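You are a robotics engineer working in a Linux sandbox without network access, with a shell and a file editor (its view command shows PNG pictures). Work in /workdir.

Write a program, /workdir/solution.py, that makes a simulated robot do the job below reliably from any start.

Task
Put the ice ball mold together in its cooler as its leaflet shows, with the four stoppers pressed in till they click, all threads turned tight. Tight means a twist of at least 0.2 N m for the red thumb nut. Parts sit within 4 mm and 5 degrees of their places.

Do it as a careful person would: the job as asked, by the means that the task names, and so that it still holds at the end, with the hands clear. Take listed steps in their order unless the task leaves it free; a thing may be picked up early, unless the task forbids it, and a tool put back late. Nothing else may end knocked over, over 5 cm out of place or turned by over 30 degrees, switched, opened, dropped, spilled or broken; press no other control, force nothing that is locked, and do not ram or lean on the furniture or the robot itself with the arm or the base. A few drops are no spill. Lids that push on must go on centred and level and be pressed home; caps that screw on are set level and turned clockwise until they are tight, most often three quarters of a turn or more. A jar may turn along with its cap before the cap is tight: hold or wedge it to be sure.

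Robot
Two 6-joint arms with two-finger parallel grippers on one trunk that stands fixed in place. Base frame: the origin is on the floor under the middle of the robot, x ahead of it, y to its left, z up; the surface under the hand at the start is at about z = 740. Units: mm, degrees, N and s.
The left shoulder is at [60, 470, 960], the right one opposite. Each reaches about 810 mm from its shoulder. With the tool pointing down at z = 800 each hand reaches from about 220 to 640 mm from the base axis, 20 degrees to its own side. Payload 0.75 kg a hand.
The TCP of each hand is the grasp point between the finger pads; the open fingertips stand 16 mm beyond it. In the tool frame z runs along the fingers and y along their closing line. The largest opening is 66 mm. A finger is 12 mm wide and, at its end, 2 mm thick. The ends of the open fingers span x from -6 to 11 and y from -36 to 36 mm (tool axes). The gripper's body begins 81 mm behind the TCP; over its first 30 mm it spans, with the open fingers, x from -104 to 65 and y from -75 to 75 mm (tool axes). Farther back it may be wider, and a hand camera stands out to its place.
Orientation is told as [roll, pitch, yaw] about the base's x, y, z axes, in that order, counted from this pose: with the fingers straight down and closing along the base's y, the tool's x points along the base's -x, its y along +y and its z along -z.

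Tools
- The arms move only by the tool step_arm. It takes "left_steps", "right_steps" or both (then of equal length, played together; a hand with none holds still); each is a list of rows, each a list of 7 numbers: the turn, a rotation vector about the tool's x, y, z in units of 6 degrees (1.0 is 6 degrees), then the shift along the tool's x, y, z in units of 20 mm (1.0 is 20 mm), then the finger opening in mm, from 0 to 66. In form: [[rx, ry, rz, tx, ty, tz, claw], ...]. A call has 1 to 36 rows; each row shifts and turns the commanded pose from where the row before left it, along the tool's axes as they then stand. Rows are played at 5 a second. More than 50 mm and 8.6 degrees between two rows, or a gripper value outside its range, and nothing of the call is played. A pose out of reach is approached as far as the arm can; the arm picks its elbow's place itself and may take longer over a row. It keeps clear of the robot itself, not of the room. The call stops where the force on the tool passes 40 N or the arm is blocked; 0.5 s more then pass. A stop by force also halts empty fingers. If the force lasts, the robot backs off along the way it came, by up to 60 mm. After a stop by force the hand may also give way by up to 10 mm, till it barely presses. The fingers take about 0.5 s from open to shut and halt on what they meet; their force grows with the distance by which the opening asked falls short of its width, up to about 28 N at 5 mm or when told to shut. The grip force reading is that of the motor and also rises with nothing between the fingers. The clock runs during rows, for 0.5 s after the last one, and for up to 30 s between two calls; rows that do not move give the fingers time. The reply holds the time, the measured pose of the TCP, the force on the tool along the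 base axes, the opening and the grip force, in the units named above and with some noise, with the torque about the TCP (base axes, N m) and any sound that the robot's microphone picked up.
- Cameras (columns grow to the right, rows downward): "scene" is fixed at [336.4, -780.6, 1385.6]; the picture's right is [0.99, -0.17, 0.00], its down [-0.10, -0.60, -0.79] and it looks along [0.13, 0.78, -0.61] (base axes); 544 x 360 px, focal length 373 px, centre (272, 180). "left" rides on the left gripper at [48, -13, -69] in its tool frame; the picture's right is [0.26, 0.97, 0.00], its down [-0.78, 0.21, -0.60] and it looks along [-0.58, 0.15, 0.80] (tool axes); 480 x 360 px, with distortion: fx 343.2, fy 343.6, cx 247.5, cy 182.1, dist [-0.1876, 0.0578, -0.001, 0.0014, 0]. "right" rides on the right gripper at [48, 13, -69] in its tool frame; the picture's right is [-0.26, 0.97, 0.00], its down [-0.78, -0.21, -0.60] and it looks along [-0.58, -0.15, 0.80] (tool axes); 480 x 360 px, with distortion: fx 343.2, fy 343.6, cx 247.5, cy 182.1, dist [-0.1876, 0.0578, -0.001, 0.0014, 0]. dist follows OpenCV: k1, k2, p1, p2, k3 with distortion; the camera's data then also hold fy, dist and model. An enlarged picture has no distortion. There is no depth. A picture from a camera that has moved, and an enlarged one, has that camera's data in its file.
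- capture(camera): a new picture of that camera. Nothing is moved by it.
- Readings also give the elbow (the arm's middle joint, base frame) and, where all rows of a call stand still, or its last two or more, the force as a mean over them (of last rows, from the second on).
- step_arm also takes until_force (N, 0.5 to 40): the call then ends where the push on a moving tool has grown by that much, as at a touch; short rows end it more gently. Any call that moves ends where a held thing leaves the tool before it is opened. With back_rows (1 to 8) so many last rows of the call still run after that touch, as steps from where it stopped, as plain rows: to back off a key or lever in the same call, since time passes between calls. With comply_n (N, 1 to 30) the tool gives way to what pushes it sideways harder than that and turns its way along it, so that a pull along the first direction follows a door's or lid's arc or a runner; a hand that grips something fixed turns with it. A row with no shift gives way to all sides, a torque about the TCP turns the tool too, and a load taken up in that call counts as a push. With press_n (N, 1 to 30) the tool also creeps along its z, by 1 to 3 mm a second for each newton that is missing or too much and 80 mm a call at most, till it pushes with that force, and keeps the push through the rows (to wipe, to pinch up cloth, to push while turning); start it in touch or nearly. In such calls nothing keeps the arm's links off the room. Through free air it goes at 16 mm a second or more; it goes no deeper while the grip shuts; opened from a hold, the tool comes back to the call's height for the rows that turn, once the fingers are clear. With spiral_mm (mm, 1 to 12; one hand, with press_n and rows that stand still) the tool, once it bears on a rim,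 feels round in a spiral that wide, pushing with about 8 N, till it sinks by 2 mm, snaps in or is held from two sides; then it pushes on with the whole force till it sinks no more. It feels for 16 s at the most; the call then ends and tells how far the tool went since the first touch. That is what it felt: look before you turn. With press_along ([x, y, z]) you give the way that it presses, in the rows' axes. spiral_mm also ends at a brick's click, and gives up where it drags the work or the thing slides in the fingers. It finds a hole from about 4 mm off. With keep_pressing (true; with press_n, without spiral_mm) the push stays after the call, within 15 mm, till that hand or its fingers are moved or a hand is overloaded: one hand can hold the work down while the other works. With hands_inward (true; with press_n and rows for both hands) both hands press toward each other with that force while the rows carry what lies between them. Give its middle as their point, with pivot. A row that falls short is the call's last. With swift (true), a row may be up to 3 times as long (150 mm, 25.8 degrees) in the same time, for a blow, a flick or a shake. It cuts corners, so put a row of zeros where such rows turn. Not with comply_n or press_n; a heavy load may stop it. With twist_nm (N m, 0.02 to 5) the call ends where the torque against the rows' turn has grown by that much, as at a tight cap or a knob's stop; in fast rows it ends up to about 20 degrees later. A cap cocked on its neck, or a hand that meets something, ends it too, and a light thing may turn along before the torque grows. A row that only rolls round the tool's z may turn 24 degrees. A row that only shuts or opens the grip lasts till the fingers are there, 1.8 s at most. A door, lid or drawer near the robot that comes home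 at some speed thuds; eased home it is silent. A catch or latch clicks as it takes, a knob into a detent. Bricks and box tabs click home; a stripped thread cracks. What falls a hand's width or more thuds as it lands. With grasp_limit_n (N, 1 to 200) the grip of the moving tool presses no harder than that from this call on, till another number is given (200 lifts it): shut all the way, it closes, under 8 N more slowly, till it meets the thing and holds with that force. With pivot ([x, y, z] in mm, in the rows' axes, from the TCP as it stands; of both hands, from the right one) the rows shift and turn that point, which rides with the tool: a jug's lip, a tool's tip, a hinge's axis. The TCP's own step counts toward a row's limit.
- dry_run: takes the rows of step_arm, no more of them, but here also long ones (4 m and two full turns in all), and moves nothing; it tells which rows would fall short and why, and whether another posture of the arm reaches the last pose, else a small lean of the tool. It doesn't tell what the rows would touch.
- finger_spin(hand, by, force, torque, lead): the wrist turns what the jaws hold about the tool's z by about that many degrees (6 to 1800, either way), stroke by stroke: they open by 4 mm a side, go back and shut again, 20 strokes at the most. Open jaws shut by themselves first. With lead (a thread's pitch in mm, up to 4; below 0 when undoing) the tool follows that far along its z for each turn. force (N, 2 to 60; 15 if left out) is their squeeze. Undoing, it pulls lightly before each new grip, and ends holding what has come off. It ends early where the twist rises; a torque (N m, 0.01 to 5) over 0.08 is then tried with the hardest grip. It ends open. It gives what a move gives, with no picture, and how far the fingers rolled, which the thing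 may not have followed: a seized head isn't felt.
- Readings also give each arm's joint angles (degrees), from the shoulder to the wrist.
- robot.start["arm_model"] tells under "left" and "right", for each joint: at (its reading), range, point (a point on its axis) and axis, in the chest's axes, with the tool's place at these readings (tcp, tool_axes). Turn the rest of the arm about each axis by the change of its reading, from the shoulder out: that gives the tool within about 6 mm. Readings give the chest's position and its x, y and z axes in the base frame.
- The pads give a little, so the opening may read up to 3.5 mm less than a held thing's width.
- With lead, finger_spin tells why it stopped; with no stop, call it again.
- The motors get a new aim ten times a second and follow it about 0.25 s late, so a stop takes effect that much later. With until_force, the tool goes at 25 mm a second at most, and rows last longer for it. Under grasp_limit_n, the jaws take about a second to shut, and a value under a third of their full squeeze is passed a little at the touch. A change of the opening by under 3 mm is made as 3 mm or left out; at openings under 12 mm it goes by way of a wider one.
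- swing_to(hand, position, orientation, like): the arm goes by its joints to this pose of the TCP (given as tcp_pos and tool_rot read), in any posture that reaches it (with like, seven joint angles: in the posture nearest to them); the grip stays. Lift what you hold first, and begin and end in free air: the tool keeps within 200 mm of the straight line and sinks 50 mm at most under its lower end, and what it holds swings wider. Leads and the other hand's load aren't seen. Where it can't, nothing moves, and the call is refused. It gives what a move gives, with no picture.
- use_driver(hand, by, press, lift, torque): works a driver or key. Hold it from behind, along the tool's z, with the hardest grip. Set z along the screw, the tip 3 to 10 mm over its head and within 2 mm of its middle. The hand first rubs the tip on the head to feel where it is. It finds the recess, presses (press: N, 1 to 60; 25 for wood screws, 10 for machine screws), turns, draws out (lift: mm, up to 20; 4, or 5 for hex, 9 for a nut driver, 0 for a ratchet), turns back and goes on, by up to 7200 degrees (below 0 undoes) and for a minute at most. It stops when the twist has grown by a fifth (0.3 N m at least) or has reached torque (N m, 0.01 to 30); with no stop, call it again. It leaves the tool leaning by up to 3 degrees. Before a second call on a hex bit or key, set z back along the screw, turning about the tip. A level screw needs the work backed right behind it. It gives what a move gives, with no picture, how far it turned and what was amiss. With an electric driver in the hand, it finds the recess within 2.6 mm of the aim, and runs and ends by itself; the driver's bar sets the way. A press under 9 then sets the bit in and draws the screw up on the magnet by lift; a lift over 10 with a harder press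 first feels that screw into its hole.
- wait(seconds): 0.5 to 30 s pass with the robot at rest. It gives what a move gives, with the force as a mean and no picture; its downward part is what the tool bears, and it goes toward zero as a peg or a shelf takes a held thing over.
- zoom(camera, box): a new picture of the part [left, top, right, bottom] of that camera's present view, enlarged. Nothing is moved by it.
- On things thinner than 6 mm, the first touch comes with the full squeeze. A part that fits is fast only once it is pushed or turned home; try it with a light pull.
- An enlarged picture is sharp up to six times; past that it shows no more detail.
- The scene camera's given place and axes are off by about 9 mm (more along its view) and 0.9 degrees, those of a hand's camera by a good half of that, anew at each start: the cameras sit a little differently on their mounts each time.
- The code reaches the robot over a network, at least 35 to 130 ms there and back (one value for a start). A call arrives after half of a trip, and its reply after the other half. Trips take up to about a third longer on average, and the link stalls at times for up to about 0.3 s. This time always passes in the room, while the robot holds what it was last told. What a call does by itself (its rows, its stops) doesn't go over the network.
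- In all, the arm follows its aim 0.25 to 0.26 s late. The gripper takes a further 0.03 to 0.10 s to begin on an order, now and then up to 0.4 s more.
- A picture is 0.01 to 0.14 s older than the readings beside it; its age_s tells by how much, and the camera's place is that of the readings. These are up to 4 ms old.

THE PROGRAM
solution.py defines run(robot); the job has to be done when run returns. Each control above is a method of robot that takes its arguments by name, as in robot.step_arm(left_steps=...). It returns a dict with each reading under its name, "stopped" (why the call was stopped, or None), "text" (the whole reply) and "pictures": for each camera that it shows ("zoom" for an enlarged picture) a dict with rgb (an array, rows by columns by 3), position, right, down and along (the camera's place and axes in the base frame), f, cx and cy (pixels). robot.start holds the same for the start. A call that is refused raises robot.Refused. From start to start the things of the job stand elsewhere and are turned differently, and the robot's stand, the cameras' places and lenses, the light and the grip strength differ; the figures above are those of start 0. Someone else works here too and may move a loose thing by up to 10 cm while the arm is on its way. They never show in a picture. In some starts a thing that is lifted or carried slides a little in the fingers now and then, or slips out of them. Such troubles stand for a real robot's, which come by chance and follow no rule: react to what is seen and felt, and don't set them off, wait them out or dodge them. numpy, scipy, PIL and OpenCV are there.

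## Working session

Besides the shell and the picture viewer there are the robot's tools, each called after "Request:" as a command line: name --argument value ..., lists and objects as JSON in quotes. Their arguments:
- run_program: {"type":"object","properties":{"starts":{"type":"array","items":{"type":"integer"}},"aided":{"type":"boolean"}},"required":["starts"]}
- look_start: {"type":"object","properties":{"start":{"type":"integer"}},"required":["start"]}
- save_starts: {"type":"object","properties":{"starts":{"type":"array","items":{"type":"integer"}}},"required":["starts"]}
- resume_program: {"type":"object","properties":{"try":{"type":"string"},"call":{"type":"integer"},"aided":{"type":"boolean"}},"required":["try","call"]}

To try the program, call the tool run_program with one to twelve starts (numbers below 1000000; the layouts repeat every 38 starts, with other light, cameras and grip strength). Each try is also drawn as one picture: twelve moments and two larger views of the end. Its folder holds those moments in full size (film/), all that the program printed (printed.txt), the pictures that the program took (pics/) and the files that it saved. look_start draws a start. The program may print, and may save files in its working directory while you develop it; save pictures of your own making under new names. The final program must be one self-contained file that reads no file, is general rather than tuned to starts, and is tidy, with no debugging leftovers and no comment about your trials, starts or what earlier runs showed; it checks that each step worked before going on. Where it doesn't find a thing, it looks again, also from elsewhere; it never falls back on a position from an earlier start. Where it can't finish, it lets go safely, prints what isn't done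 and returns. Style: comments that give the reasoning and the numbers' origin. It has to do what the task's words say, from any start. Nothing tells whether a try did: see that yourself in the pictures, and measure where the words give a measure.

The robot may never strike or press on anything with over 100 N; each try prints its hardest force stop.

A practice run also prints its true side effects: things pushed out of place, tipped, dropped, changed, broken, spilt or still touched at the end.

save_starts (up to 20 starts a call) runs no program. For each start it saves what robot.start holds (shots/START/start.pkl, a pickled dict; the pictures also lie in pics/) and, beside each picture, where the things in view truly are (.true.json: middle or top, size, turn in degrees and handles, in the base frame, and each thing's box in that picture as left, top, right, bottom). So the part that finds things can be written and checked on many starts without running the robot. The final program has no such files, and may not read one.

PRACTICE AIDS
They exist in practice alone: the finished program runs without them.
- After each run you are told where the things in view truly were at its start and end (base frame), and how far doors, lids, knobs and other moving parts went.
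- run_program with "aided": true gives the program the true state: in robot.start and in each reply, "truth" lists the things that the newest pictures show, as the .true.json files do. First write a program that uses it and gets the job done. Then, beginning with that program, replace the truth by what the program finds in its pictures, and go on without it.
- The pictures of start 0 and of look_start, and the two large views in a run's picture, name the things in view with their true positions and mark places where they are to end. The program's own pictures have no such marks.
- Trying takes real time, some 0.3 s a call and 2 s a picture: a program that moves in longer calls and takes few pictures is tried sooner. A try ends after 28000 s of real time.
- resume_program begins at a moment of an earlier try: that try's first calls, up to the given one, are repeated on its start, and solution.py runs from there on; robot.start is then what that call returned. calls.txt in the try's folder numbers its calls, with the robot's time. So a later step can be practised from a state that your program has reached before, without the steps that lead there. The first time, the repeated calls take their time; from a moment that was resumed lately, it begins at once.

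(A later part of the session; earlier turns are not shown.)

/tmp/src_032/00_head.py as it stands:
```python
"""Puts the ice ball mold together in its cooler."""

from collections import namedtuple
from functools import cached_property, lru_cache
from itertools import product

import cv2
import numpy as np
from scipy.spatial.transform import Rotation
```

```bash
cd /workdir/dev; python3 st.py 35 | cut -c1-600; grep -h "cpu " ../runs/035*/log.txt | cut -c1-60; grep -c swing ../runs/035*/calls.txt | tr '\n' ' '; grep -h -B3 "passed its limit" ../runs/035_start1{55,65,75,88,71}/log.txt | cut -c1-150; ./lg 35 177 | awk '$1>70'
```

```text
155 !76 the fingers didn't close on the cooler; car@183 x2 [1.25, 0.24, 0.06] 
     W 13:0.10 13:0.07 13:0.06 13:0.17 13:0.09 6:0.37 6:0.42 | H 0.13 0.13 0.08 0.08 0.13
156 pan@120 x1 [1.14, -1.39, 1.3]; uns@835; uns@937 
     W 13:0.09 13:0.07 13:0.07 13:0.08 6:0.45 13:0.10 6:0.54 6:0.50 | H 0.05 0.06 0.15 -0.13 0.65
159 pan@121 x1 [0.76, 0.17, 2.81]; car@166 x2 [0.18, -0.01, 0.13]; hoo@1116 x3 [0.35, 0.27, 0.32] 
     W 13:0.18 13:0.12 13:0.19 13:0.13 7:0.53 7:0.30 11:0.41 6:0.41 6:0.46 | H -0.18 -0.04 0.05 0.12 -0.04
164 hoo@1039 x2 [1.18, 3.49, 0.09] 
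     W 13:0.12 13:0.09 13:0.41 6:0.51 6:0.57 | H 0.18 -0.06 0.14 0.01 0.15
165 !118 the water pan doesn't sit in its place; car@170 x2 [0.49, 0.09, 0.04]; uns@956 
     W 13:0.15 13:0.07 13:0.33 13:0.38 13:0.30 13:0.08 6:0.39 10:0.38 6:0.39 6:0.40 | H 0.21 -0.05 0.18 0.13 0.41
167 !99 the fingers didn't close on the cooler; !149 the water pan doesn't sit in its place; car@235 x5 [0.91, 0.22, 0.1]; hoo@1162 x3 [0.68, 3.63, 0.16] 
     W 13:0.24 13:0.14 13:0.44 13:0.11 12:0.47 13:0.34 6:0.42 6:0.41 | H 0.1 0.07 0.22 -0.09 0.46
171 !302 the dome isn't where it was; uns@422; uns@939; !940 the left arm stopped: stopped in row 1 (left hand): the for; hoo@1093 x1 [1.56, 2.93, 0.5] 
     W 13:0.13 13:0.18 7:0.33 13:0.24 6:0.42 8:0.40 13:0.35 6:0.42 6:0.39 | H -0.07 -0.13 0.09 0.01 0.2
173 pan@118 x1 [1.47, 0.15, 0.26] 
     W 13:0.11 13:0.12 13:0.23 7:0.43 6:0.43 6:0.43 | H 0.12 -0.01 0.16 -0.09 0.49
175 pan@121 x1 [1.9, -0.14, 0.5]; !121 the water pan doesn't sit in its place; sto@768 x1 [0.43, 0.05, 1.27]; sto@801 x1 [2.67, 7.25, 4.96]; !801 the stopper doesn't sit in its place; uns@895; sto@937 x1 [2.83, 4.08, 2.27]; !937 the stopper doesn't sit in its place 
     W 13:0.24 13:0.29 13:0.12 6:0.38 6:0.44 | H 0.12 0.15 0.14 0.01 0.53
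177 !157 the water pan doesn't go into its place; !171 the water pan isn't where it was; !181 the water pan isn't where it was; !187 the water pan isn't where it was; !202 the left arm stopped: stopped in row 6 (left hand): the for; !209 the water pan isn't where it was; !223 the left arm stopped: stopped in row 6 (left hand): the for; !234 the left arm stopped: stopped in row 7 (left hand): the for; !245 the left arm stopped: stopped in row 6 (left hand): the for 
     W  | H 
178  
     W 13:0.15 13:0.05 13:0.13 13:0.09 10:0.42 6:0.34 6:0.44 | H 0.02 -0.09 0.19 0.11 0.54
188  
     W 13:0.12 13:0.26 6:0.48 13:0.06 13:0.18 6:0.54 9:0.40 6:0.45 6:0.53 | H -0.08 0.02 0.13 0.11 0.46
1098 1560 cpu 77.608896823 real 3316.0770988464355
1076 1618 cpu 73.816141465 real 3411.1808791160583
1134 1671 cpu 82.525905127 real 3623.288353204727
1058 1493 cpu 82.193029526 real 3117.1274003982544
1090 1523 cpu 72.95599437 real 3457.976137161255
1181 1674 cpu 78.667005115 real 3568.7098977565765
1113 1591 cpu 80.775415956 real 3315.9671914577484
1023 1462 cpu 76.55922774 real 3020.8537163734436
1089 1496 cpu 77.478499338 real 3240.551042318344
 245  470 cpu 25.278127774 real 634.4423015117645
 971 1369 cpu 70.596574838 real 3001.0484058856964
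1037 1463 cpu 69.746902873 real 3177.070707321167
../runs/035_start155/calls.txt:4 ../runs/035_start156/calls.txt:3 ../runs/035_start159/calls.txt:3 ../runs/035_start164/calls.txt:4 ../runs/035_start165/calls.txt:6 ../runs/035_start167/calls.txt:3 ../runs/035_start171/calls.txt:5 ../runs/035_start173/calls.txt:3 ../runs/035_start175/calls.txt:5 ../runs/035_start177/calls.txt:6 ../runs/035_start178/calls.txt:4 ../runs/035_start188/calls.txt:4 1087 1541    press 18 [-1.63 -1.42 -2.03] [-2.3, -2.7, 12.7]
1088 1542    press 24 [-1.53 -1.41 -2.22] [-3.4, -2.5, 18.3]
1089 1543    press 30 [-1.51 -1.48 -2.27] [-9.4, -11.6, 21.2]
1090 1544   [step_arm] {'stopped': 'stopped in row 3 (right hand): the force on the tool passed its limit at 40 N (the readings are from after the sto
--
 988 1392    press 12 [-0.59  0.62 -0.86] [-11.0, 11.5, 4.4]
 989 1393    press 18 [-0.54  0.48 -3.37] [9.1, -8.9, 14.3]
 990 1394    press 24 [-1.23  1.16 -5.8 ] [1.6, -1.3, 15.6]
 991 1395   [step_arm] {'stopped': 'stopped in row 1 (left hand): the force on the tool passed its limit at 40 N (the readings are from after the stop
--
1078 1477    press 18 [-0.64 -0.76 -1.52] [-8.5, 10.4, 9.3]
1079 1479    press 24 [-0.62 -0.5  -1.48] [6.3, -9.0, 26.1]
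1080 1480    press 30 [-0.67 -0.35 -1.33] [0.5, -2.4, 26.4]
1081 1481   [step_arm] {'stopped': 'stopped in row 2 (left hand): the force on the tool passed its limit at 40 N (the readings are from after the stop
--
1026 1444    press 24 [ 0.29  0.45 -0.63] [-3.1, 4.9, 16.9]
1027 1445    press 30 [ 0.21 -0.2  -1.27] [-8.6, 13.7, 18.9]
1028 1446    press 36 [ 0.28 -0.15 -1.26] [-10.2, 15.1, 25.3]
1029 1448   [step_arm] {'stopped': 'stopped in row 2 (left hand): the force on the tool passed its limit at 41 N (the readings are from after the stop
--
 934 1351     miss stopper share 1.00 sup 0.42 fill 0.55 sur 13
 934 1351     miss stopper share 1.00 sup 0.42 fill 0.55 sur 13
 939 1356    unsettled 2.3790815945797474
 940 1357   [step_arm] {'stopped': 'stopped in row 1 (left hand): the force on the tool passed its limit at 45 N (the readings are from after the stop
 940 1357 SETBACK the left arm stopped: stopped in row 1 (left hand): the force on the tool passed its limit at 45 N (the readings are from after the 
  77  170    took cooler gap 12.7 [-0.07  0.29 -1.82 -0.07 -0.11 -0.08]
  86  187    cooler at [386.17 107.4  739.99] 91.06150380900445 front 297.0
  86  187 == checkpoint 86 2 setting a water pan in its place
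  86  187 plan water pan left 4.1 [435.58 -74.37 747.44] 1 lean 26 25 to [386.17 107.4  749.99] 0
  94  202    took water pan gap 11.2 [-0.67  0.23 -1.31  0.2   0.03  0.29]
 157  287 SETBACK the water pan doesn't go into its place
 168  310 plan water pan left 1.2 [390.51 106.65 744.15] 3 lean 3 0 to [385.87 106.88 749.93] 0
 171  320 SETBACK the water pan isn't where it was
 178  335 plan water pan left 0.8 [389.31 105.72 747.02] 2 lean 2 0 to [386.16 106.52 749.94] 0
 181  345 SETBACK the water pan isn't where it was
 184  354 plan water pan left 0.7 [389.2  105.6  747.53] 1 lean 1 0 to [386.24 106.3  749.96] 0
 187  362 SETBACK the water pan isn't where it was
 194  377 plan water pan left 0.7 [389.11 105.7  747.77] 1 lean 1 0 to [386.27 106.32 749.95] 0
 202  393   [step_arm] {'stopped': 'stopped in row 6 (left hand): the force on the tool passed its limit at 46 N (the readings are from after the stop); the commanded pose is now the measure
 202  393 SETBACK the left arm stopped: stopped in row 6 (left hand): the force on the tool passed its limit at 46 N (the readings are from after the stop); the commanded pose is now the mea
 205  399 plan water pan left 0.7 [382.94 103.66 747.5 ] 1 lean 1 0 to [386.3  106.35 749.97] 0
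 209  408 SETBACK the water pan isn't where it was
 216  423 plan water pan left 0.7 [382.94 103.74 747.57] 1 lean 1 0 to [386.31 106.44 749.97] 0
 223  438   [step_arm] {'stopped': 'stopped in row 6 (left hand): the force on the tool passed its limit at 46 N (the readings are from after the stop); the commanded pose is now the measure
 223  438 SETBACK the left arm stopped: stopped in row 6 (left hand): the force on the tool passed its limit at 46 N (the readings are from after the stop); the commanded pose is now the mea
 226  444 plan water pan left 0.7 [382.8  103.56 747.65] 1 lean 1 0 to [386.38 106.33 749.99] 0
 234  454   [step_arm] {'stopped': 'stopped in row 7 (left hand): the force on the tool passed its limit at 46 N (the readings are from after the stop); the commanded pose is now the measure
 234  454 SETBACK the left arm stopped: stopped in row 7 (left hand): the force on the tool passed its limit at 46 N (the readings are from after the stop); the commanded pose is now the mea
 237  460 plan water pan left 0.7 [382.76 103.49 747.7 ] 1 lean 1 0 to [386.39 106.28 749.99] 0
 245  470   [step_arm] {'stopped': 'stopped in row 6 (left hand): the force on the tool passed its limit at 45 N (the readings are from after the stop); the commanded pose is now the measure
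 245  470 SETBACK the left arm stopped: stopped in row 6 (left hand): the force on the tool passed its limit at 45 N (the readings are from after the stop); the commanded pose is now the mea
 245  470 cpu 25.278127774 real 634.4423015117645
```

View /workdir/runs/035_start177/film.png

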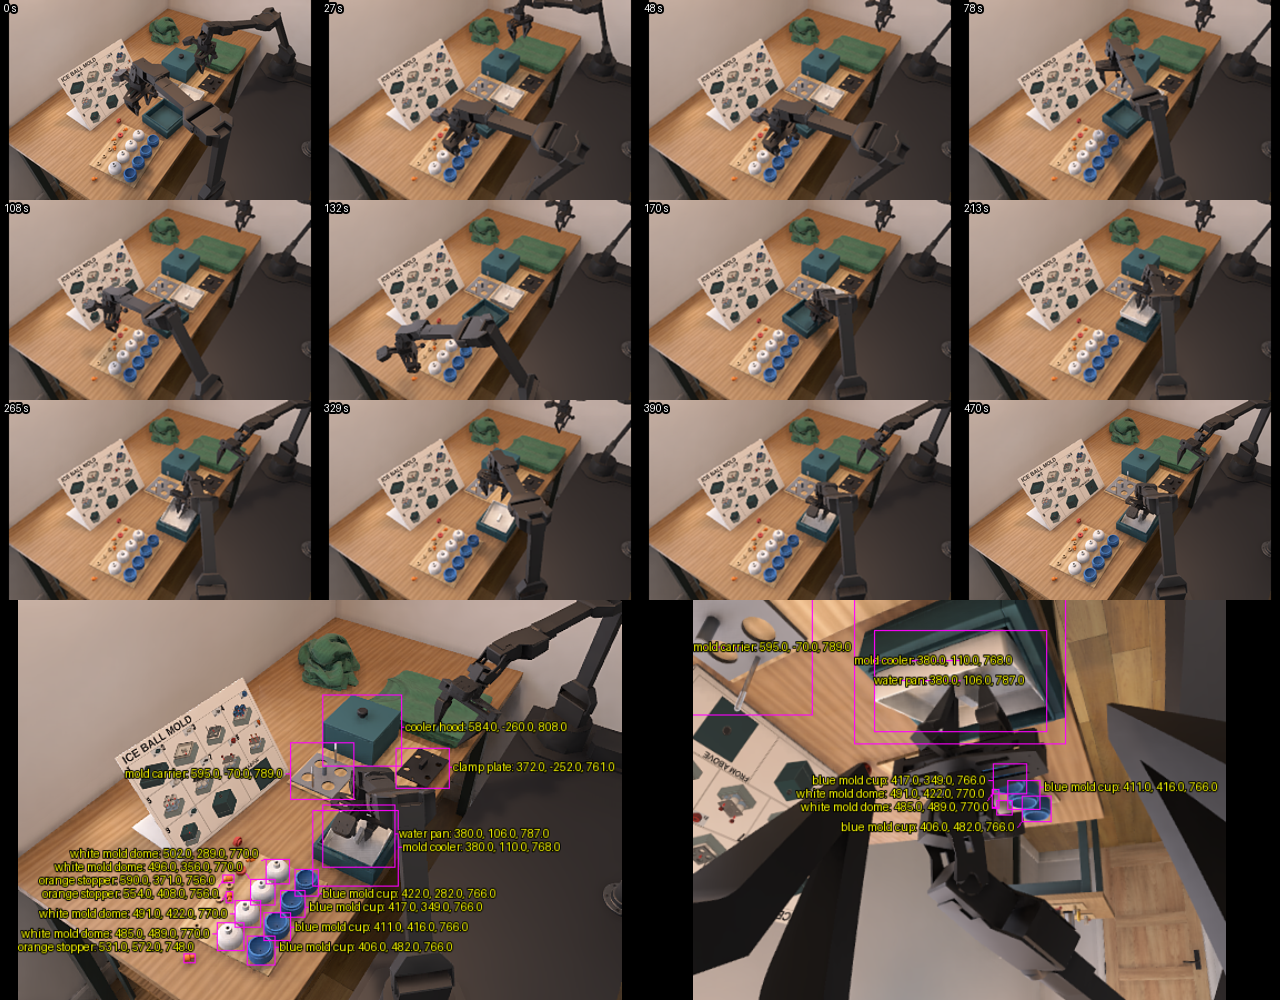

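```bash
cd /workdir/dev; export OMP_NUM_THREADS=1 OPENBLAS_NUM_THREADS=1; awk '$1>=94 && $1<=178' ../runs/035_start177/log.txt | grep -v "miss [^w]" | cut -c1-150 | head -120; python3 show.py 35 177 96-118 163-170 k=0.8 c=5
```

```text
  94  202    took water pan gap 11.2 [-0.67  0.23 -1.31  0.2   0.03  0.29]
  96  204    load water pan False gap 11.2 [0. 0. 0. 0. 0. 0.]
 100  219    load water pan False gap 11.2 [0. 0. 0. 0. 0. 0.]
 101  219      right sees True 1 / 1
 102  219      left sees False 0 / 1
 104  221      right sees True 1 / 1
 105  221      left sees False 0 / 1
 106  222    above [-0.49 -0.1  -1.66  0.11  0.14  0.11]
 107  224    down 42.5 0 [-0.04 -0.7   1.43 -0.18 -0.2   0.14]
 108  226    down 31.9 0 [ 0.89 -1.25  4.15 -0.2  -0.39  0.14]
 109  227    down 31.9 3 [ 0.6  -0.82  1.71 -0.08 -0.29  0.14]
 110  228    down 21.2 0 [ 0.63 -0.93  4.04 -0.07 -0.16  0.07]
 111  230    down 21.2 3 [ 0.64 -0.88  1.1  -0.29 -0.28  0.04]
 112  231    down 10.6 0 [ 0.71  0.26  7.32  0.2  -0.16 -0.02]
 113  233    down 10.6 3 [ 0.77  0.36  7.2   0.22 -0.27 -0.02]
 114  234    down 10.6 6 [ 0.77  0.46  7.06  0.3  -0.36 -0.11]
 117  237     miss water pan share 0.52 sup 0.32 fill 0.17 sur 5
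 117  237     miss water pan share 0.51 sup 0.27 fill 0.14 sur 4
 117  237      right sees False 1 / 1
 118  237      left sees False 0 / 1
 120  239    above [-0.3  -0.04 -0.27 -0.14  0.02 -0.  ]
 121  240    down 42.5 0 [ 0.26 -0.12 -0.19 -0.03 -0.11  0.1 ]
 122  242    down 31.9 0 [ 0.26 -0.18  0.52 -0.12  0.03 -0.08]
 123  244    down 21.2 0 [ 0.39 -0.51  0.79 -0.1  -0.01  0.03]
 124  245    down 10.6 0 [ 0.86 -1.14  9.2  -0.27 -0.18  0.14]
 125  247    down 10.6 3 [ 1.04 -1.12  9.21 -0.31 -0.34  0.13]
 126  249    down 10.6 6 [ 1.12 -1.11  9.22 -0.31 -0.35  0.13]
 129  251     miss water pan share 0.49 sup 0.44 fill 0.13 sur 6
 129  251     miss water pan share 0.49 sup 0.43 fill 0.13 sur 6
 129  251      right sees False 1 / 1
 130  251      left sees False 0 / 1
 130  251    above [ 0.42  0.48 -0.97  0.21  0.06  0.26]
 131  253    down 42.5 0 [ 1.05 -0.54  1.72 -0.17 -0.12  0.05]
 132  255    down 31.9 0 [ 0.9   0.11  0.46 -0.12 -0.   -0.2 ]
 133  256    down 21.2 0 [ 0.59  0.5  -1.01  0.12  0.04  0.05]
 134  258    down 10.6 0 [ 0.96  0.13  7.33  0.14 -0.33  0.16]
 135  260    down 10.6 3 [ 0.96  0.13  7.33  0.14 -0.33  0.16]
 136  261    down 10.6 6 [ 0.95  0.14  7.24  0.14 -0.33  0.16]
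 139  264     miss water pan share 0.52 sup 0.64 fill 0.10 sur 3
 139  264     miss water pan share 0.52 sup 0.65 fill 0.10 sur 3
 139  264      right sees False 1 / 1
 140  264      left sees False 0 / 1
 140  264    above [-0.14  0.63 -0.79  0.35  0.17  0.22]
 141  265    down 42.5 0 [ 0.31 -0.76  1.36 -0.33 -0.08  0.05]
 142  267    down 31.9 0 [ 0.28 -0.67  0.26 -0.17  0.07  0.03]
 143  269    down 21.2 0 [ 1.22 -1.1   0.52 -0.24 -0.26  0.26]
 144  270    down 10.6 0 [ 1.48 -0.94  9.09 -0.19 -0.33  0.17]
 145  272    down 10.6 3 [ 1.64 -0.92  9.17 -0.14 -0.51  0.11]
 146  274    down 10.6 6 [ 1.71 -0.99  9.18 -0.16 -0.52  0.1 ]
 149  276     miss water pan share 0.53 sup 0.32 fill 0.15 sur 2
 149  276     miss water pan share 0.56 sup 0.38 fill 0.14 sur 3
 149  276      right sees False 1 / 1
 150  276      left sees False 0 / 1
 150  276    above [ 0.02 -0.06 -1.    0.22 -0.02  0.02]
 151  278    down 42.5 0 [ 0.66 -1.74  0.36 -0.11 -0.12 -0.16]
 152  279    down 31.9 0 [ 0.56 -1.19  0.05 -0.12 -0.04 -0.36]
 153  281    down 21.2 0 [ 0.33 -1.26  0.1  -0.16 -0.1  -0.29]
 154  283    down 10.6 0 [ 0.51 -0.86  8.92 -0.05 -0.18 -0.02]
 155  284    down 10.6 3 [ 0.55 -0.82  8.94 -0.08 -0.19 -0.02]
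 156  286    down 10.6 6 [ 0.84 -0.86  8.99 -0.12 -0.42 -0.11]
 157  287 SETBACK the water pan doesn't go into its place
 164  304     miss water pan share 0.81 sup 0.50 fill 0.77 sur 7
 164  304     miss water pan share 0.85 sup 0.45 fill 0.70 sur 8
 166  306     miss water pan share 0.76 sup 0.44 fill 0.65 sur 8
 166  306     miss water pan share 0.83 sup 0.43 fill 0.67 sur 8
 168  310     miss water pan share 0.57 sup 0.49 fill 0.89 sur 1
 168  310 plan water pan left 1.2 [390.51 106.65 744.15] 3 lean 3 0 to [385.87 106.88 749.93] 0
 171  320     miss water pan share 0.32 sup 0.45 fill 1.00 sur 5
 171  320 SETBACK the water pan isn't where it was
 174  329     miss water pan share 0.58 sup 0.49 fill 0.95 sur 11
 178  335 plan water pan left 0.8 [389.31 105.72 747.02] 2 lean 2 0 to [386.16 106.52 749.94] 0
```

View /workdir/dev/v/a.png

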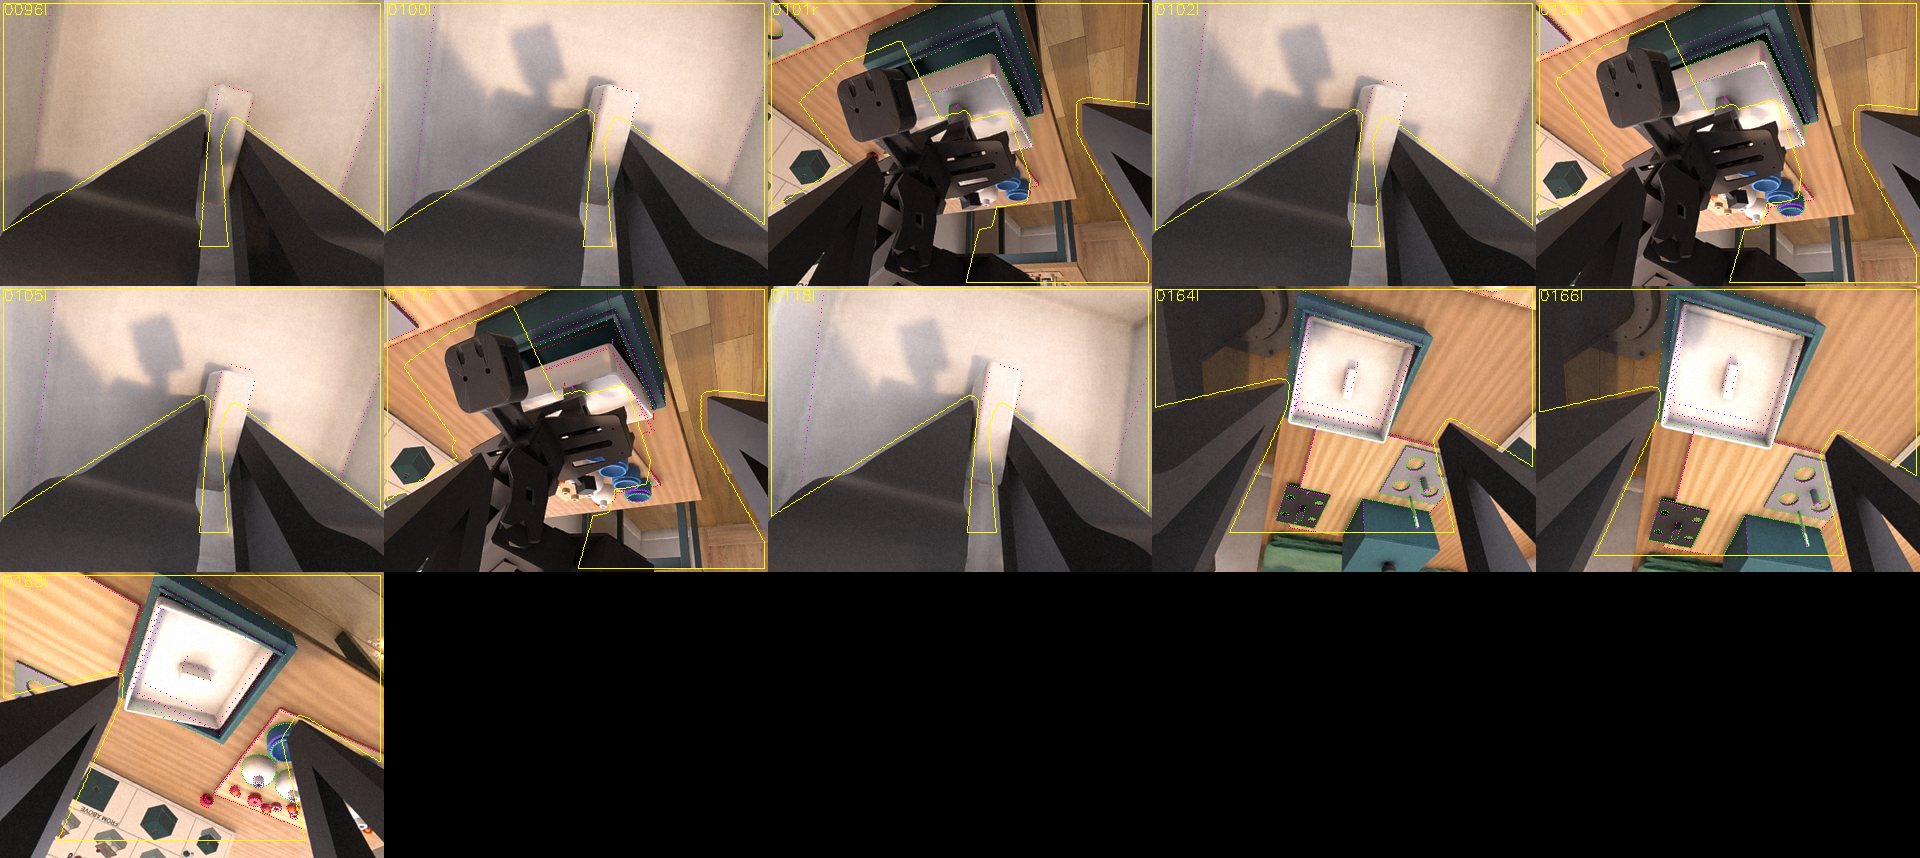

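```bash
cd /workdir/dev && wc -l src/*.py && cat build.sh && cat xc.py && cat src/00_head.py src/10_geom.py
```

```text
    11 src/00_head.py
    94 src/10_geom.py
    62 src/20_kin.py
   133 src/30_shape.py
   141 src/35_kinds.py
   332 src/40_view.py
   449 src/50_world.py
   307 src/60_arm.py
   190 src/70_survey.py
   271 src/80_plan.py
   186 src/85_handle.py
   135 src/87_fasten.py
   224 src/90_job.py
  2535 total
# usage: build.sh [experiment.py]; dev solution.py is a stub that imports dev/lib.py
cd /workdir/dev; cat src/*.py dbg.py shim.py $1 > lib.py
printf 'import sys\nsys.path.insert(0,"/workdir/dev")\nfrom lib import run\n' > ../solution.py
class Stop(Exception): pass
def checkpoint(job,k,name=''):
    os.makedirs('ck',exist_ok=True); pickle.dump((job,k),open('ck/%04d.pkl'%REC.n,'wb')); say('== checkpoint',REC.n,k,name)
def revive(f):
    job,k=pickle.load(open(f,'rb'))
    for a in job.arms: a.robot=REC
    if job.seats:
        new=leaflet(job.seats[0].thing)
        for a,b in zip(new,job.seats): a.thing=b.thing
        job.seats=new
    job.team()
    return job,k
def run(robot):
    global REC
    REC=Rec(robot); k=0; t0=time.time()
    if robot.start['t']>1:
        f=open('/workdir/dev/resume.txt').read().strip(); job,k=revive(f); REC.n=int(f[-8:-4])
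    else: job=Job(REC)
    try:
        for i,(name,action,subject) in enumerate(job.steps()):
            if i>=k:
                checkpoint(job,i,name)
                if i>=LAST: raise Stop()
                job.attempt(action,subject); after(job,i)
        print('DONE')
        for a in job.arms: a.park()
    except (Stop,Setback) as e: print(repr(e),name)
    except Exception: say(traceback.format_exc()); print('CRASH',name)
    say('cpu',time.process_time(),'real',time.time()-t0); dump(job.world)
def after(job,i): pass
LAST=99
"""Puts the ice ball mold together in its cooler."""

from collections import namedtuple
from contextlib import suppress
from functools import cached_property, lru_cache
from itertools import product

import cv2
import numpy as np
from scipy.spatial.transform import Rotation

# ----------------------------------------------------------------------------
# Poses. All are 4x4 matrices; lengths are in mm and angles in degrees.
# ----------------------------------------------------------------------------

RAD = np.pi / 180
UP = np.array([0.0, 0.0, 1.0])
norm = np.linalg.norm


def pose(position=(0, 0, 0), rotvec=(0, 0, 0)):
    T = np.eye(4)
    T[:3, :3] = cv2.Rodrigues(np.asarray(rotvec, float) * RAD)[0]
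    T[:3, 3] = position
    return T


def frame(x, y, z, origin=(0, 0, 0)):
    T = np.eye(4)
    T[:3] = np.column_stack([x, y, z, origin])
    return T


def rot_x(angle):
    return pose(rotvec=(angle, 0, 0))


def rot_y(angle):
    return pose(rotvec=(0, angle, 0))


def rot_z(angle):
    return pose(rotvec=(0, 0, angle))


def inv(T):
    out = np.eye(4)
    out[:3, :3] = T[:3, :3].T
    out[:3, 3] = -T[:3, :3].T @ T[:3, 3]
    return out


def apply(T, points):
    return np.asarray(points, float) @ T[:3, :3].T + T[:3, 3]


def rotvec_of(T):
    return Rotation.from_matrix(T[:3, :3]).as_rotvec() / RAD


def nudged(T, step):
    """T shifted by step[:3] and turned about its own origin by step[3:], in outer axes."""
    out = pose(rotvec=step[3:]) @ T
    out[:3, 3] = T[:3, 3] + step[:3]
    return out


def difference(A, B):
    """The step for which nudged(B, step) is A."""
    return np.concatenate([A[:3, 3] - B[:3, 3], rotvec_of(A @ inv(B))])


def carried(offset):
    """The matrix that retells a small step about one point as the step of a point at offset."""
    out = np.eye(6)
    out[:3, 3:] = np.cross(np.eye(3), offset).T * RAD
    return out


def turned(T):
    """The matrix that retells a small step in T's axes in the outer axes."""
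    return np.kron(np.eye(2), T[:3, :3])


def raised(T, height):
    return pose((0, 0, height)) @ T


def unit(v):
    return v / np.maximum(norm(v, axis=-1, keepdims=True), 1e-9)


def wrap(angle, period=360.0):
    return (angle + period / 2) % period - period / 2


def heading(v):
    return np.arctan2(v[1], v[0]) / RAD


def lean_of(T):
    """The angle between a pose's z axis and the vertical."""
    return np.arccos(np.clip(T[2, 2], -1, 1)) / RAD
```

```bash
cd /workdir/dev && cat src/85_handle.py src/90_job.py
```

```text
# ----------------------------------------------------------------------------
# Taking and setting down.
# ----------------------------------------------------------------------------

# Somebody may move a thing by up to 10 cm. These (x, y, yaw) cover that for the cooler.
FAR_SHIFTS = [(x, y, yaw) for x, y in product(range(-90, 91, 30), repeat=2) for yaw in (-20, 0, 20)
              if np.hypot(x, y) < 115]


class Handler:
    """Picks and places under the eyes of both cameras."""

    def __init__(self, world, arms):
        self.world, self.arms = world, arms

    def confirm(self, arm, thing, point, width):
        """Looks at a thing, and allows for more and more of a shift until it is seen."""
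        glance = arm.look(point, width)
        group = self.world.stack() if thing.kind is COOLER else [thing]
        before = self.world.cov.copy(), thing.misses
        for scale in (2, 5):
            if not thing.seen:
                self.world.shake(group, scale * (SLIDE if thing.holder else 2 * NUDGE))
                glance.track(thing)
        if not thing.seen:
            self.world.cov, thing.misses = before
        return thing.seen

    def take(self, plan):
        """Closes a hand on a thing, checking on the way that nobody has moved it."""
        world, arm, thing, grip = self.world, plan.arm, plan.thing, plan.grip
        approach = approach_of(grip, plan.hold)

        def grasp():
            return nearest_twin(thing.kind, thing.pose, plan.start) @ approach

        arm.opening = WIDE_OPEN
        arm.travel(arm.pulled_in(backed(grasp(), 60 + thing.kind.radius)))
        for back in (22 + grip.depth, None):
            # From close by, too little of a large part's outline shows to be sure of it.
            seen = self.confirm(arm, thing, world.middle(thing), 3 * thing.shape.reach + 20)
            if not seen and (back or thing.kind not in LARGE_PARTS):
                thing.misses = 3
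            if thing.lost or norm(difference(grasp(), plan.start @ approach)) > 12:
                raise Setback(f"the {thing} isn't where it was")
            if back:
                arm.opening = float(grip.opening)
                arm.glide(backed(grasp(), back), 12, rest=2)
        play = (grip.opening - grip.width) / 2
        arm.settle(backed(grasp(), 18 + grip.depth), min(play / 3, 1.2))
        arm.glide(grasp(), 5)
        arm.settle(grasp(), 1.0, tries=2)
        arm.grip(0, grip.force)
        say('   took', thing, 'gap', arm.gap, difference(arm.pose, grasp()))
        if not grip.width - grip.give - 4.5 < arm.gap < grip.width + 2.5:
            thing.misses, thing.may_have_tipped = 3, thing.kind is not COOLER
            raise Setback(f"the fingers didn't close on the {thing}")
        # The pads centre the part and square it along their closing line.
        ideal = inv(plan.hold)
        shift = carried(PADS - ideal[:3, 3]) @ difference(inv(arm.pose) @ grasp() @ ideal, ideal)
        local = nudged(ideal, carried(ideal[:3, 3] - PADS) @ (shift * (1, 0, 1, 0, 1, 0)))
        world.put(thing, local, SLIDE, holder=arm.hand)
        arm.load, arm.load_grip = thing, grip
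        if grip.give:
            # The pads themselves give by 1.3 mm.
            thing.shape = Shape(*thing.shape.sweeps, squash=min((arm.gap + 1.3) / grip.width, 1))

    def check_load(self, arm):
        """Measures anew how the part lies in the fingers."""
        thing = arm.load
        self.world.shake([thing], SLIDE)
        before = thing.pose
        seen = self.confirm(arm, thing, self.world.middle(thing), 2.6 * thing.shape.reach + 10)
        say('   load', thing, seen, 'gap', arm.gap, difference(thing.pose, before))
        if arm.gap < 5:
            raise Setback(f"the {thing} slipped out of the fingers")

    def lift(self, arm):
        """Raises a part straight out of its place, and above all that is round it in the cooler."""
        world, height = self.world, 22
        if world.covers(world.stack()[0], world.middle(arm.load)):
            top = max(thing.pose[2, 3] + thing.shape.height for thing in world.stack())
            height = max(height, top + 6 - apply(world.where(arm.load), arm.load.shape.point)[:, 2].min())
        arm.glide(arm.pulled_in(raised(arm.pose, height)), 6, rest=2)
        self.check_load(arm)

    def watch(self, arm):
        """Posts the idle hand at its own side of the cooler, to see what the load hides."""
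        point = self.world.all(COOLER)[0].pose[:3, 3] + UP * 80
        T = next(arm.viewpoints(point, 400, slant=55, roll=0), None)
        if T is None:
            arm.park()
        elif norm(difference(T, arm.pose)) > 30:
            arm.opening = WIDE_OPEN
            arm.travel(T)

    def compare(self, arm, thing, place):
        """Has both cameras look at a part and its place; tells whether one saw the part."""
        point = (self.world.middle(thing) + place) / 2
        width = 2.4 * thing.shape.reach + norm(self.world.middle(thing) - place) + 15
        seen = set()
        for one in (arm.other, arm):
            one.look(point, width)
            seen |= {other for other in self.world.things if other.seen}
            say('    ', one.hand, 'sees', thing.seen, sum(t.seen for t in self.world.stack()), '/', len(self.world.stack()))
        if not seen & set(self.world.stack()) and arm.other.look().follow_stack(FAR_SHIFTS):
            raise Setback("the cooler has been moved")
        return thing in seen

    def insert(self, plan, seat):
        """Lowers the held part into a seat. Where it stands up on a rim, it lifts and aims anew."""
        world, arm, thing = self.world, plan.arm, plan.thing

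        def target(height):
            return raised(nearest_twin(thing.kind, seat.pose(), plan.goal) @ inv(thing.pose), height)

        arm.travel(arm.pulled_in(target(seat.entry + 22)))
        self.watch(arm.other)
        self.check_load(arm)
        self.compare(arm, thing, seat.pose()[:3, 3])
        for attempt in range(5):
            arm.glide(target(seat.entry + 4))
            arm.settle(target(seat.entry + 4), 1.2, thing.pose[:3, 3])
            world.shake([thing], SLIDE * (1 if attempt else 0.3))
            self.compare(arm, thing, seat.pose()[:3, 3])
            arm.settle(target(seat.entry + 3), seat.play, thing.pose[:3, 3])
            say('   above', difference(world.where(thing), target(seat.entry + 3) @ thing.pose))
            if self._descend(arm, seat, target):
                return
            world.jostle()
            arm.glide(raised(arm.pose, 4))
        raise Setback(f"the {thing} doesn't go into its place")

    def _descend(self, arm, seat, target):
        """Goes down in short steps, so that the soft arm never presses more than a few newtons."""
        first = seat.entry - 3.5
        for height in np.linspace(first, seat.stop, int(max(first - seat.stop, 0) / 12) + 2):
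            for push in (0, 3, 6):
                arm.glide(target(height), 3, push=push)
                lag = arm.pose[2, 3] - target(height)[2, 3]
                say('   down', round(height, 1), push, difference(self.world.where(arm.load), target(height) @ arm.load.pose))
                if lag < (1.8 if height > seat.stop else -1):
                    break
            if lag > 1.8:
                return height + lag < seat.stop + seat.drop
        return True

    def set_down(self, arm, goal):
        """Lays the held part on a free spot."""
        thing = arm.load
        arm.travel(arm.pulled_in(raised(goal @ inv(thing.pose), 25)))
        self.check_load(arm)
        T = goal @ inv(thing.pose)
        arm.glide(raised(T, 6), 6)
        arm.settle(raised(T, 6), 1.2)
        arm.glide(T, 3, push=2)
        self.let_go(arm)
        if not self.confirm(arm, thing, self.world.middle(thing), 3 * thing.shape.reach + 20):
            thing.misses, thing.may_have_tipped = 3, True

    def give_up_for_lost(self, arm):
        """Notes that a part has left the fingers; it will lie about straight below them."""
        world, thing = self.world, arm.load
        T = world.where(thing)
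        T = raised(T, world.first_hit(T[:3, 3] + UP * 10, -UP)[2] - T[2, 3])
        world.put(thing, T, (15, 15, 10, 15, 15, 15))
        thing.shape, thing.misses, thing.may_have_tipped = thing.kind.shape, 3, True
        arm.load = None

    def let_go(self, arm, back=30):
        """Opens the fingers a little, and fully once they are drawn off far enough for that."""
        thing, arm.load = arm.load, None
        if thing:
            self.world.put(thing, self.world.where(thing), (2, 2, 2, 3, 3, 2))
            thing.shape = thing.kind.shape
        arm.grip(arm.load_grip.opening if thing else max(arm.opening, min(arm.gap + 10, WIDE_OPEN)))
        ways = [arm.pulled_in(raised(backed(arm.pose, back / 2), up)) for up in np.arange(back / 2, 90, 10)]
        arm.glide(next((T for T in ways if self.world.room(arm.skin(T, (arm.gap, WIDE_OPEN), False), ()) > 5),
                       ways[-1]))
        arm.grip(WIDE_OPEN)

    @staticmethod
    def back_off(arm):
        arm.glide(arm.pulled_in(raised(arm.pose, 25)), 12)


# ----------------------------------------------------------------------------
# The job, in the leaflet's order.
# ----------------------------------------------------------------------------


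class Seat:
    """A part's place, counted from the part that it sits on.

    The part first meets the others `entry` mm above the place, where it may be `play` mm off
    to the side. The hand lowers it to `stop` mm above the place, but may let go of it `drop` mm
    before that, since it is past the rim by then.
    """

    def __init__(self, kind, under, offset, entry, play, drop=0.0, stop=0.0):
        self.kind, self.under, self.offset = kind, under, offset
        self.entry, self.play, self.drop, self.stop = entry, play, drop, stop
        self.thing = None

    def pose(self):
        """Level, and with x along the rods."""
        return self.under.taken_pose() @ pose(self.offset)

    def miss(self, thing):
        """How far a part lies aside of the place, above it, and turned from it."""
        step = difference(nearest_twin(self.kind, thing.pose, self.pose()), self.pose())
        return np.array([norm(step[:2]), step[2], norm(step[3:])])

    def holds(self, thing):
        """Well within the task's 4 mm and 5 degrees. Nuts and stoppers get straight when fastened."""
        aside, above, turn = self.miss(thing)
        return aside < 2.5 and -5 < above < 2.5 + self.stop and turn < (8 if self.stop else 3.5)

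    def taken_pose(self):
        T = self.thing.pose
        if self.under:
            T = nearest_twin(self.kind, T, self.pose())
        return pose(T[:3, 3], UP * heading(T[:, 0]))


def leaflet(cooler):
    """The seats in the order of the leaflet's steps, beginning with the cooler itself."""
    base = Seat(COOLER, None, None, 0, 0)
    base.thing = cooler
    pan = Seat(PAN, base, (0, 0, 10), 46, 0.7, 12)
    carrier = Seat(CARRIER, base, (0, 0, 40), 16, 0.7, 6)
    cups = [Seat(CUP, carrier, (sx * MOLD_AT[0], sy * MOLD_AT[1], 1), 5, 0.5, 2.8)
            for sx, sy in product((-1, 1), repeat=2)]
    domes = [Seat(DOME, cup, (0, 0, 29), 7, 0.5, 3.3) for cup in cups]
    plate = Seat(PLATE, carrier, (0, 0, 61), 21, 0.5, 5)
    nuts = [Seat(NUT, carrier, (s * ROD_AT[0], 0, 66.4), 15.6, 0.4, 3, stop=9) for s in (1, -1)]
    stoppers = [Seat(STOPPER, dome, (0, 0, 36), 9, 0.4, 2.5, stop=4) for dome in domes]
    hood = Seat(HOOD, base, (0, 0, 48), 82, 0.7, 3, stop=3)
    return [base, pan, carrier, *cups, *domes, plate, *nuts, *stoppers, hood]


class Job:
    def __init__(self, robot):
        self.world = World()
        self.arms = [Arm(robot, self.world, hand) for hand in ("right", "left")]
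        self.arms[0].other, self.arms[1].other = self.arms[::-1]
        self.seats, self.workplace = [], None
        self.team()

    def team(self):
        self.survey = Survey(self.world, self.arms)
        self.planner = Planner(self.world, self.arms)
        self.handler = Handler(self.world, self.arms)
        self.fastener = Fastener(self.world, self.arms, self.handler)

    def look_round(self, _):
        world = self.world
        if not self.seats:
            self.survey.first_look()
            self.seats = leaflet(world.all(COOLER)[0])
        self.survey.find(PARTS, world.all(SOCKET)[2].pose[:3, 3])

    def loose(self, kind):
        """The parts of a kind that are still to be seated, after a search for those that are lost."""
        world = self.world
        lost = world.missing(kind, UP)
        if lost:
            self.survey.find((kind,), (world.all(SOCKET)[2] if lost.pose is None else lost).pose[:3, 3])
        things = [thing for thing in world.all(kind) if not (thing.lost or thing.seated)]
        if not things:
            raise DeadEnd(f"no {kind} is to be found")
        return things

    def pick_up(self, plan):
        arm, cooler = plan.arm, self.seats[0].thing
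        say('plan', plan.thing, arm.hand, round(plan.cost, 1), plan.thing.pose[:3, 3], round(lean_of(plan.thing.pose)), 'lean', round(180 - lean_of(plan.start @ plan.hold)), round(180 - lean_of(plan.goal @ plan.hold)), 'to', plan.goal[:3, 3], plan.grip.endwise)
        if min(SIDE[arm.hand] * (T[1, 3] - cooler.pose[1, 3]) for T in (plan.start, plan.goal)) < -70:
            arm.other.park()
        else:
            self.handler.watch(arm.other)
        self.handler.take(plan)
        self.handler.lift(arm)

    def move_aside(self, things):
        """Lays one of these down where it is out of the way and easy to take; tells whether it could."""
        plan = self.planner.to_free_spot(things)
        if plan:
            self.pick_up(plan)
            self.handler.set_down(plan.arm, plan.goal)
        return bool(plan)

    def fetch_cooler(self, _):
        """Slides the cooler to where both hands reach into it."""
        world, (cooler,) = self.world, self.loose(COOLER)
        for _ in range(4):
            way, obstacles = self.planner.lane()
            obstacles = sorted(obstacles, key=lambda thing: thing.kind.radius)[:1]
            if not (obstacles and self.move_aside(obstacles)):
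                break
        plan = way and self.planner.slide(way)
        if not plan:
            raise Setback("the cooler can't be brought nearer")
        arm = plan.arm
        arm.other.park()
        self.handler.take(plan)
        stations = [arm.pose] + [raised(T @ inv(cooler.pose), 0.5) for T in way]
        arm.play([world.joints_for(arm.hand, T) for A, B in zip(stations, stations[1:])
                  for T in between(A, B, 7)], rest=1)
        arm.settle(stations[-1], 6.0, tries=3)
        self.handler.let_go(arm, 50)
        arm.aim_known = False
        T = nearest_twin(COOLER, cooler.pose, rot_z(90))
        world.put(cooler, pose((*T[:2, 3], TABLE), UP * heading(T[:, 0])), (3, 3, 0.3, 0.1, 0.1, 2))
        arm.view(world.middle(cooler), 350)
        if not self.handler.confirm(arm, cooler, None, None):
            cooler.misses = 3
            raise Setback("the cooler hasn't come along")
        self.workplace = cooler.pose
        say('   cooler at', cooler.pose[:3, 3], heading(cooler.pose[:, 0]), 'front', world.front)

    def fill(self, seat):
        """Brings a part into a seat. One that lies awkwardly is first laid down in a better way."""
        world, handler, cooler = self.world, self.handler, self.seats[0].thing
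        if world.stack() == [cooler] and (cooler.lost or norm(difference(cooler.pose, self.workplace)) > 12):
            self.fetch_cooler(None)
        for stage in range(4):
            things = self.loose(seat.kind)
            # What has fallen into the cooler would be in the way of the others.
            things = [thing for thing in things if world.covers(cooler, world.middle(thing))] or things
            if seat.holds(things[0]):
                return self.book(seat, things[0])
            plan = self.planner.to_seat(things, seat)
            if stage == 3 or (plan and plan.cost < 12 + 15 * stage) or not self.move_aside(things):
                break
        if not plan:
            for thing in things:
                thing.misses, thing.may_have_tipped = 3, True
            raise Setback(f"no hand can bring a {seat.kind} to its place")
        arm, thing = plan.arm, plan.thing
        self.pick_up(plan)
        handler.insert(plan, seat)
        handler.let_go(arm)
        world.jostle()
        world.shake([thing], (0, 0, seat.stop / 3, 0, 0, 0))
        if not handler.compare(arm, thing, seat.pose()[:3, 3]):
            thing.misses, thing.may_have_tipped = 3, True
        say('   rests', thing.lost, seat.miss(thing))
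        if thing.lost or not seat.holds(thing):
            raise Setback(f"the {thing} doesn't sit in its place")
        return self.book(seat, thing)

    def book(self, seat, thing):
        seat.thing, thing.seated, thing.covered = thing, True, seat.kind is PAN
        self.world.assume(thing, nearest_twin(thing.kind, seat.pose(), thing.pose),
                          (0.8, 0.8, 99 if seat.stop else 0.3, 0.3, 0.3, 1), seat.under.thing)

    def free_hands(self):
        """After a setback: lays down what is still held, and opens the fingers clear of all things."""
        for arm in sorted(self.arms, key=lambda one: not one.load):
            if arm.load and arm.load.kind is not COOLER:
                arm.play([], rest=5)
                goal = self.planner.put_aside(arm) if arm.gap > 5 else None
                if goal is None:
                    self.handler.give_up_for_lost(arm)
                else:
                    self.handler.lift(arm)
                    self.handler.set_down(arm, goal)
            if arm.opening < WIDE_OPEN:
                self.handler.let_go(arm)

    def steps(self):
        """What there is to do: for each step its name, its method and what that takes."""
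        yield "finding the parts", self.look_round, None
        yield "fetching the cooler", self.fetch_cooler, None
        nuts, stoppers = ([seat for seat in self.seats if seat.kind is kind] for kind in SMALL_PARTS)
        for seat in self.seats[1:]:
            yield f"setting a {seat.kind} in its place", self.fill, seat
            if seat in nuts:
                yield "running a thumb nut down", self.fastener.run_down, seat
            if seat is nuts[-1]:
                yield "tightening the thumb nuts", self.fastener.tighten, nuts
            for one in stoppers if seat is stoppers[-1] else [seat] * (seat.kind is HOOD):
                yield f"pressing a {seat.kind} home", self.fastener.press, one

    def attempt(self, action, subject, tries=9):
        """Does a step, and after a setback frees the hands and begins it anew."""
        for count in range(tries):
            try:
                if count:
                    self.free_hands()
                return action(subject)
            except Setback as trouble:
                say("SETBACK", trouble)
                if count == tries - 1 or isinstance(trouble, DeadEnd):
                    raise


def run(robot):
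    job = Job(robot)
    for name, action, subject in job.steps():
        try:
            job.attempt(action, subject)
        except Setback as trouble:
            print(f"Not done: {name}, and the steps after it: {trouble}.")
            break
    else:
        print("The mold is together and the hood is on the cooler.")
    for arm in job.arms:
        with suppress(Setback):
            job.attempt(lambda one: job.free_hands() or one.park(), arm, tries=3)
```

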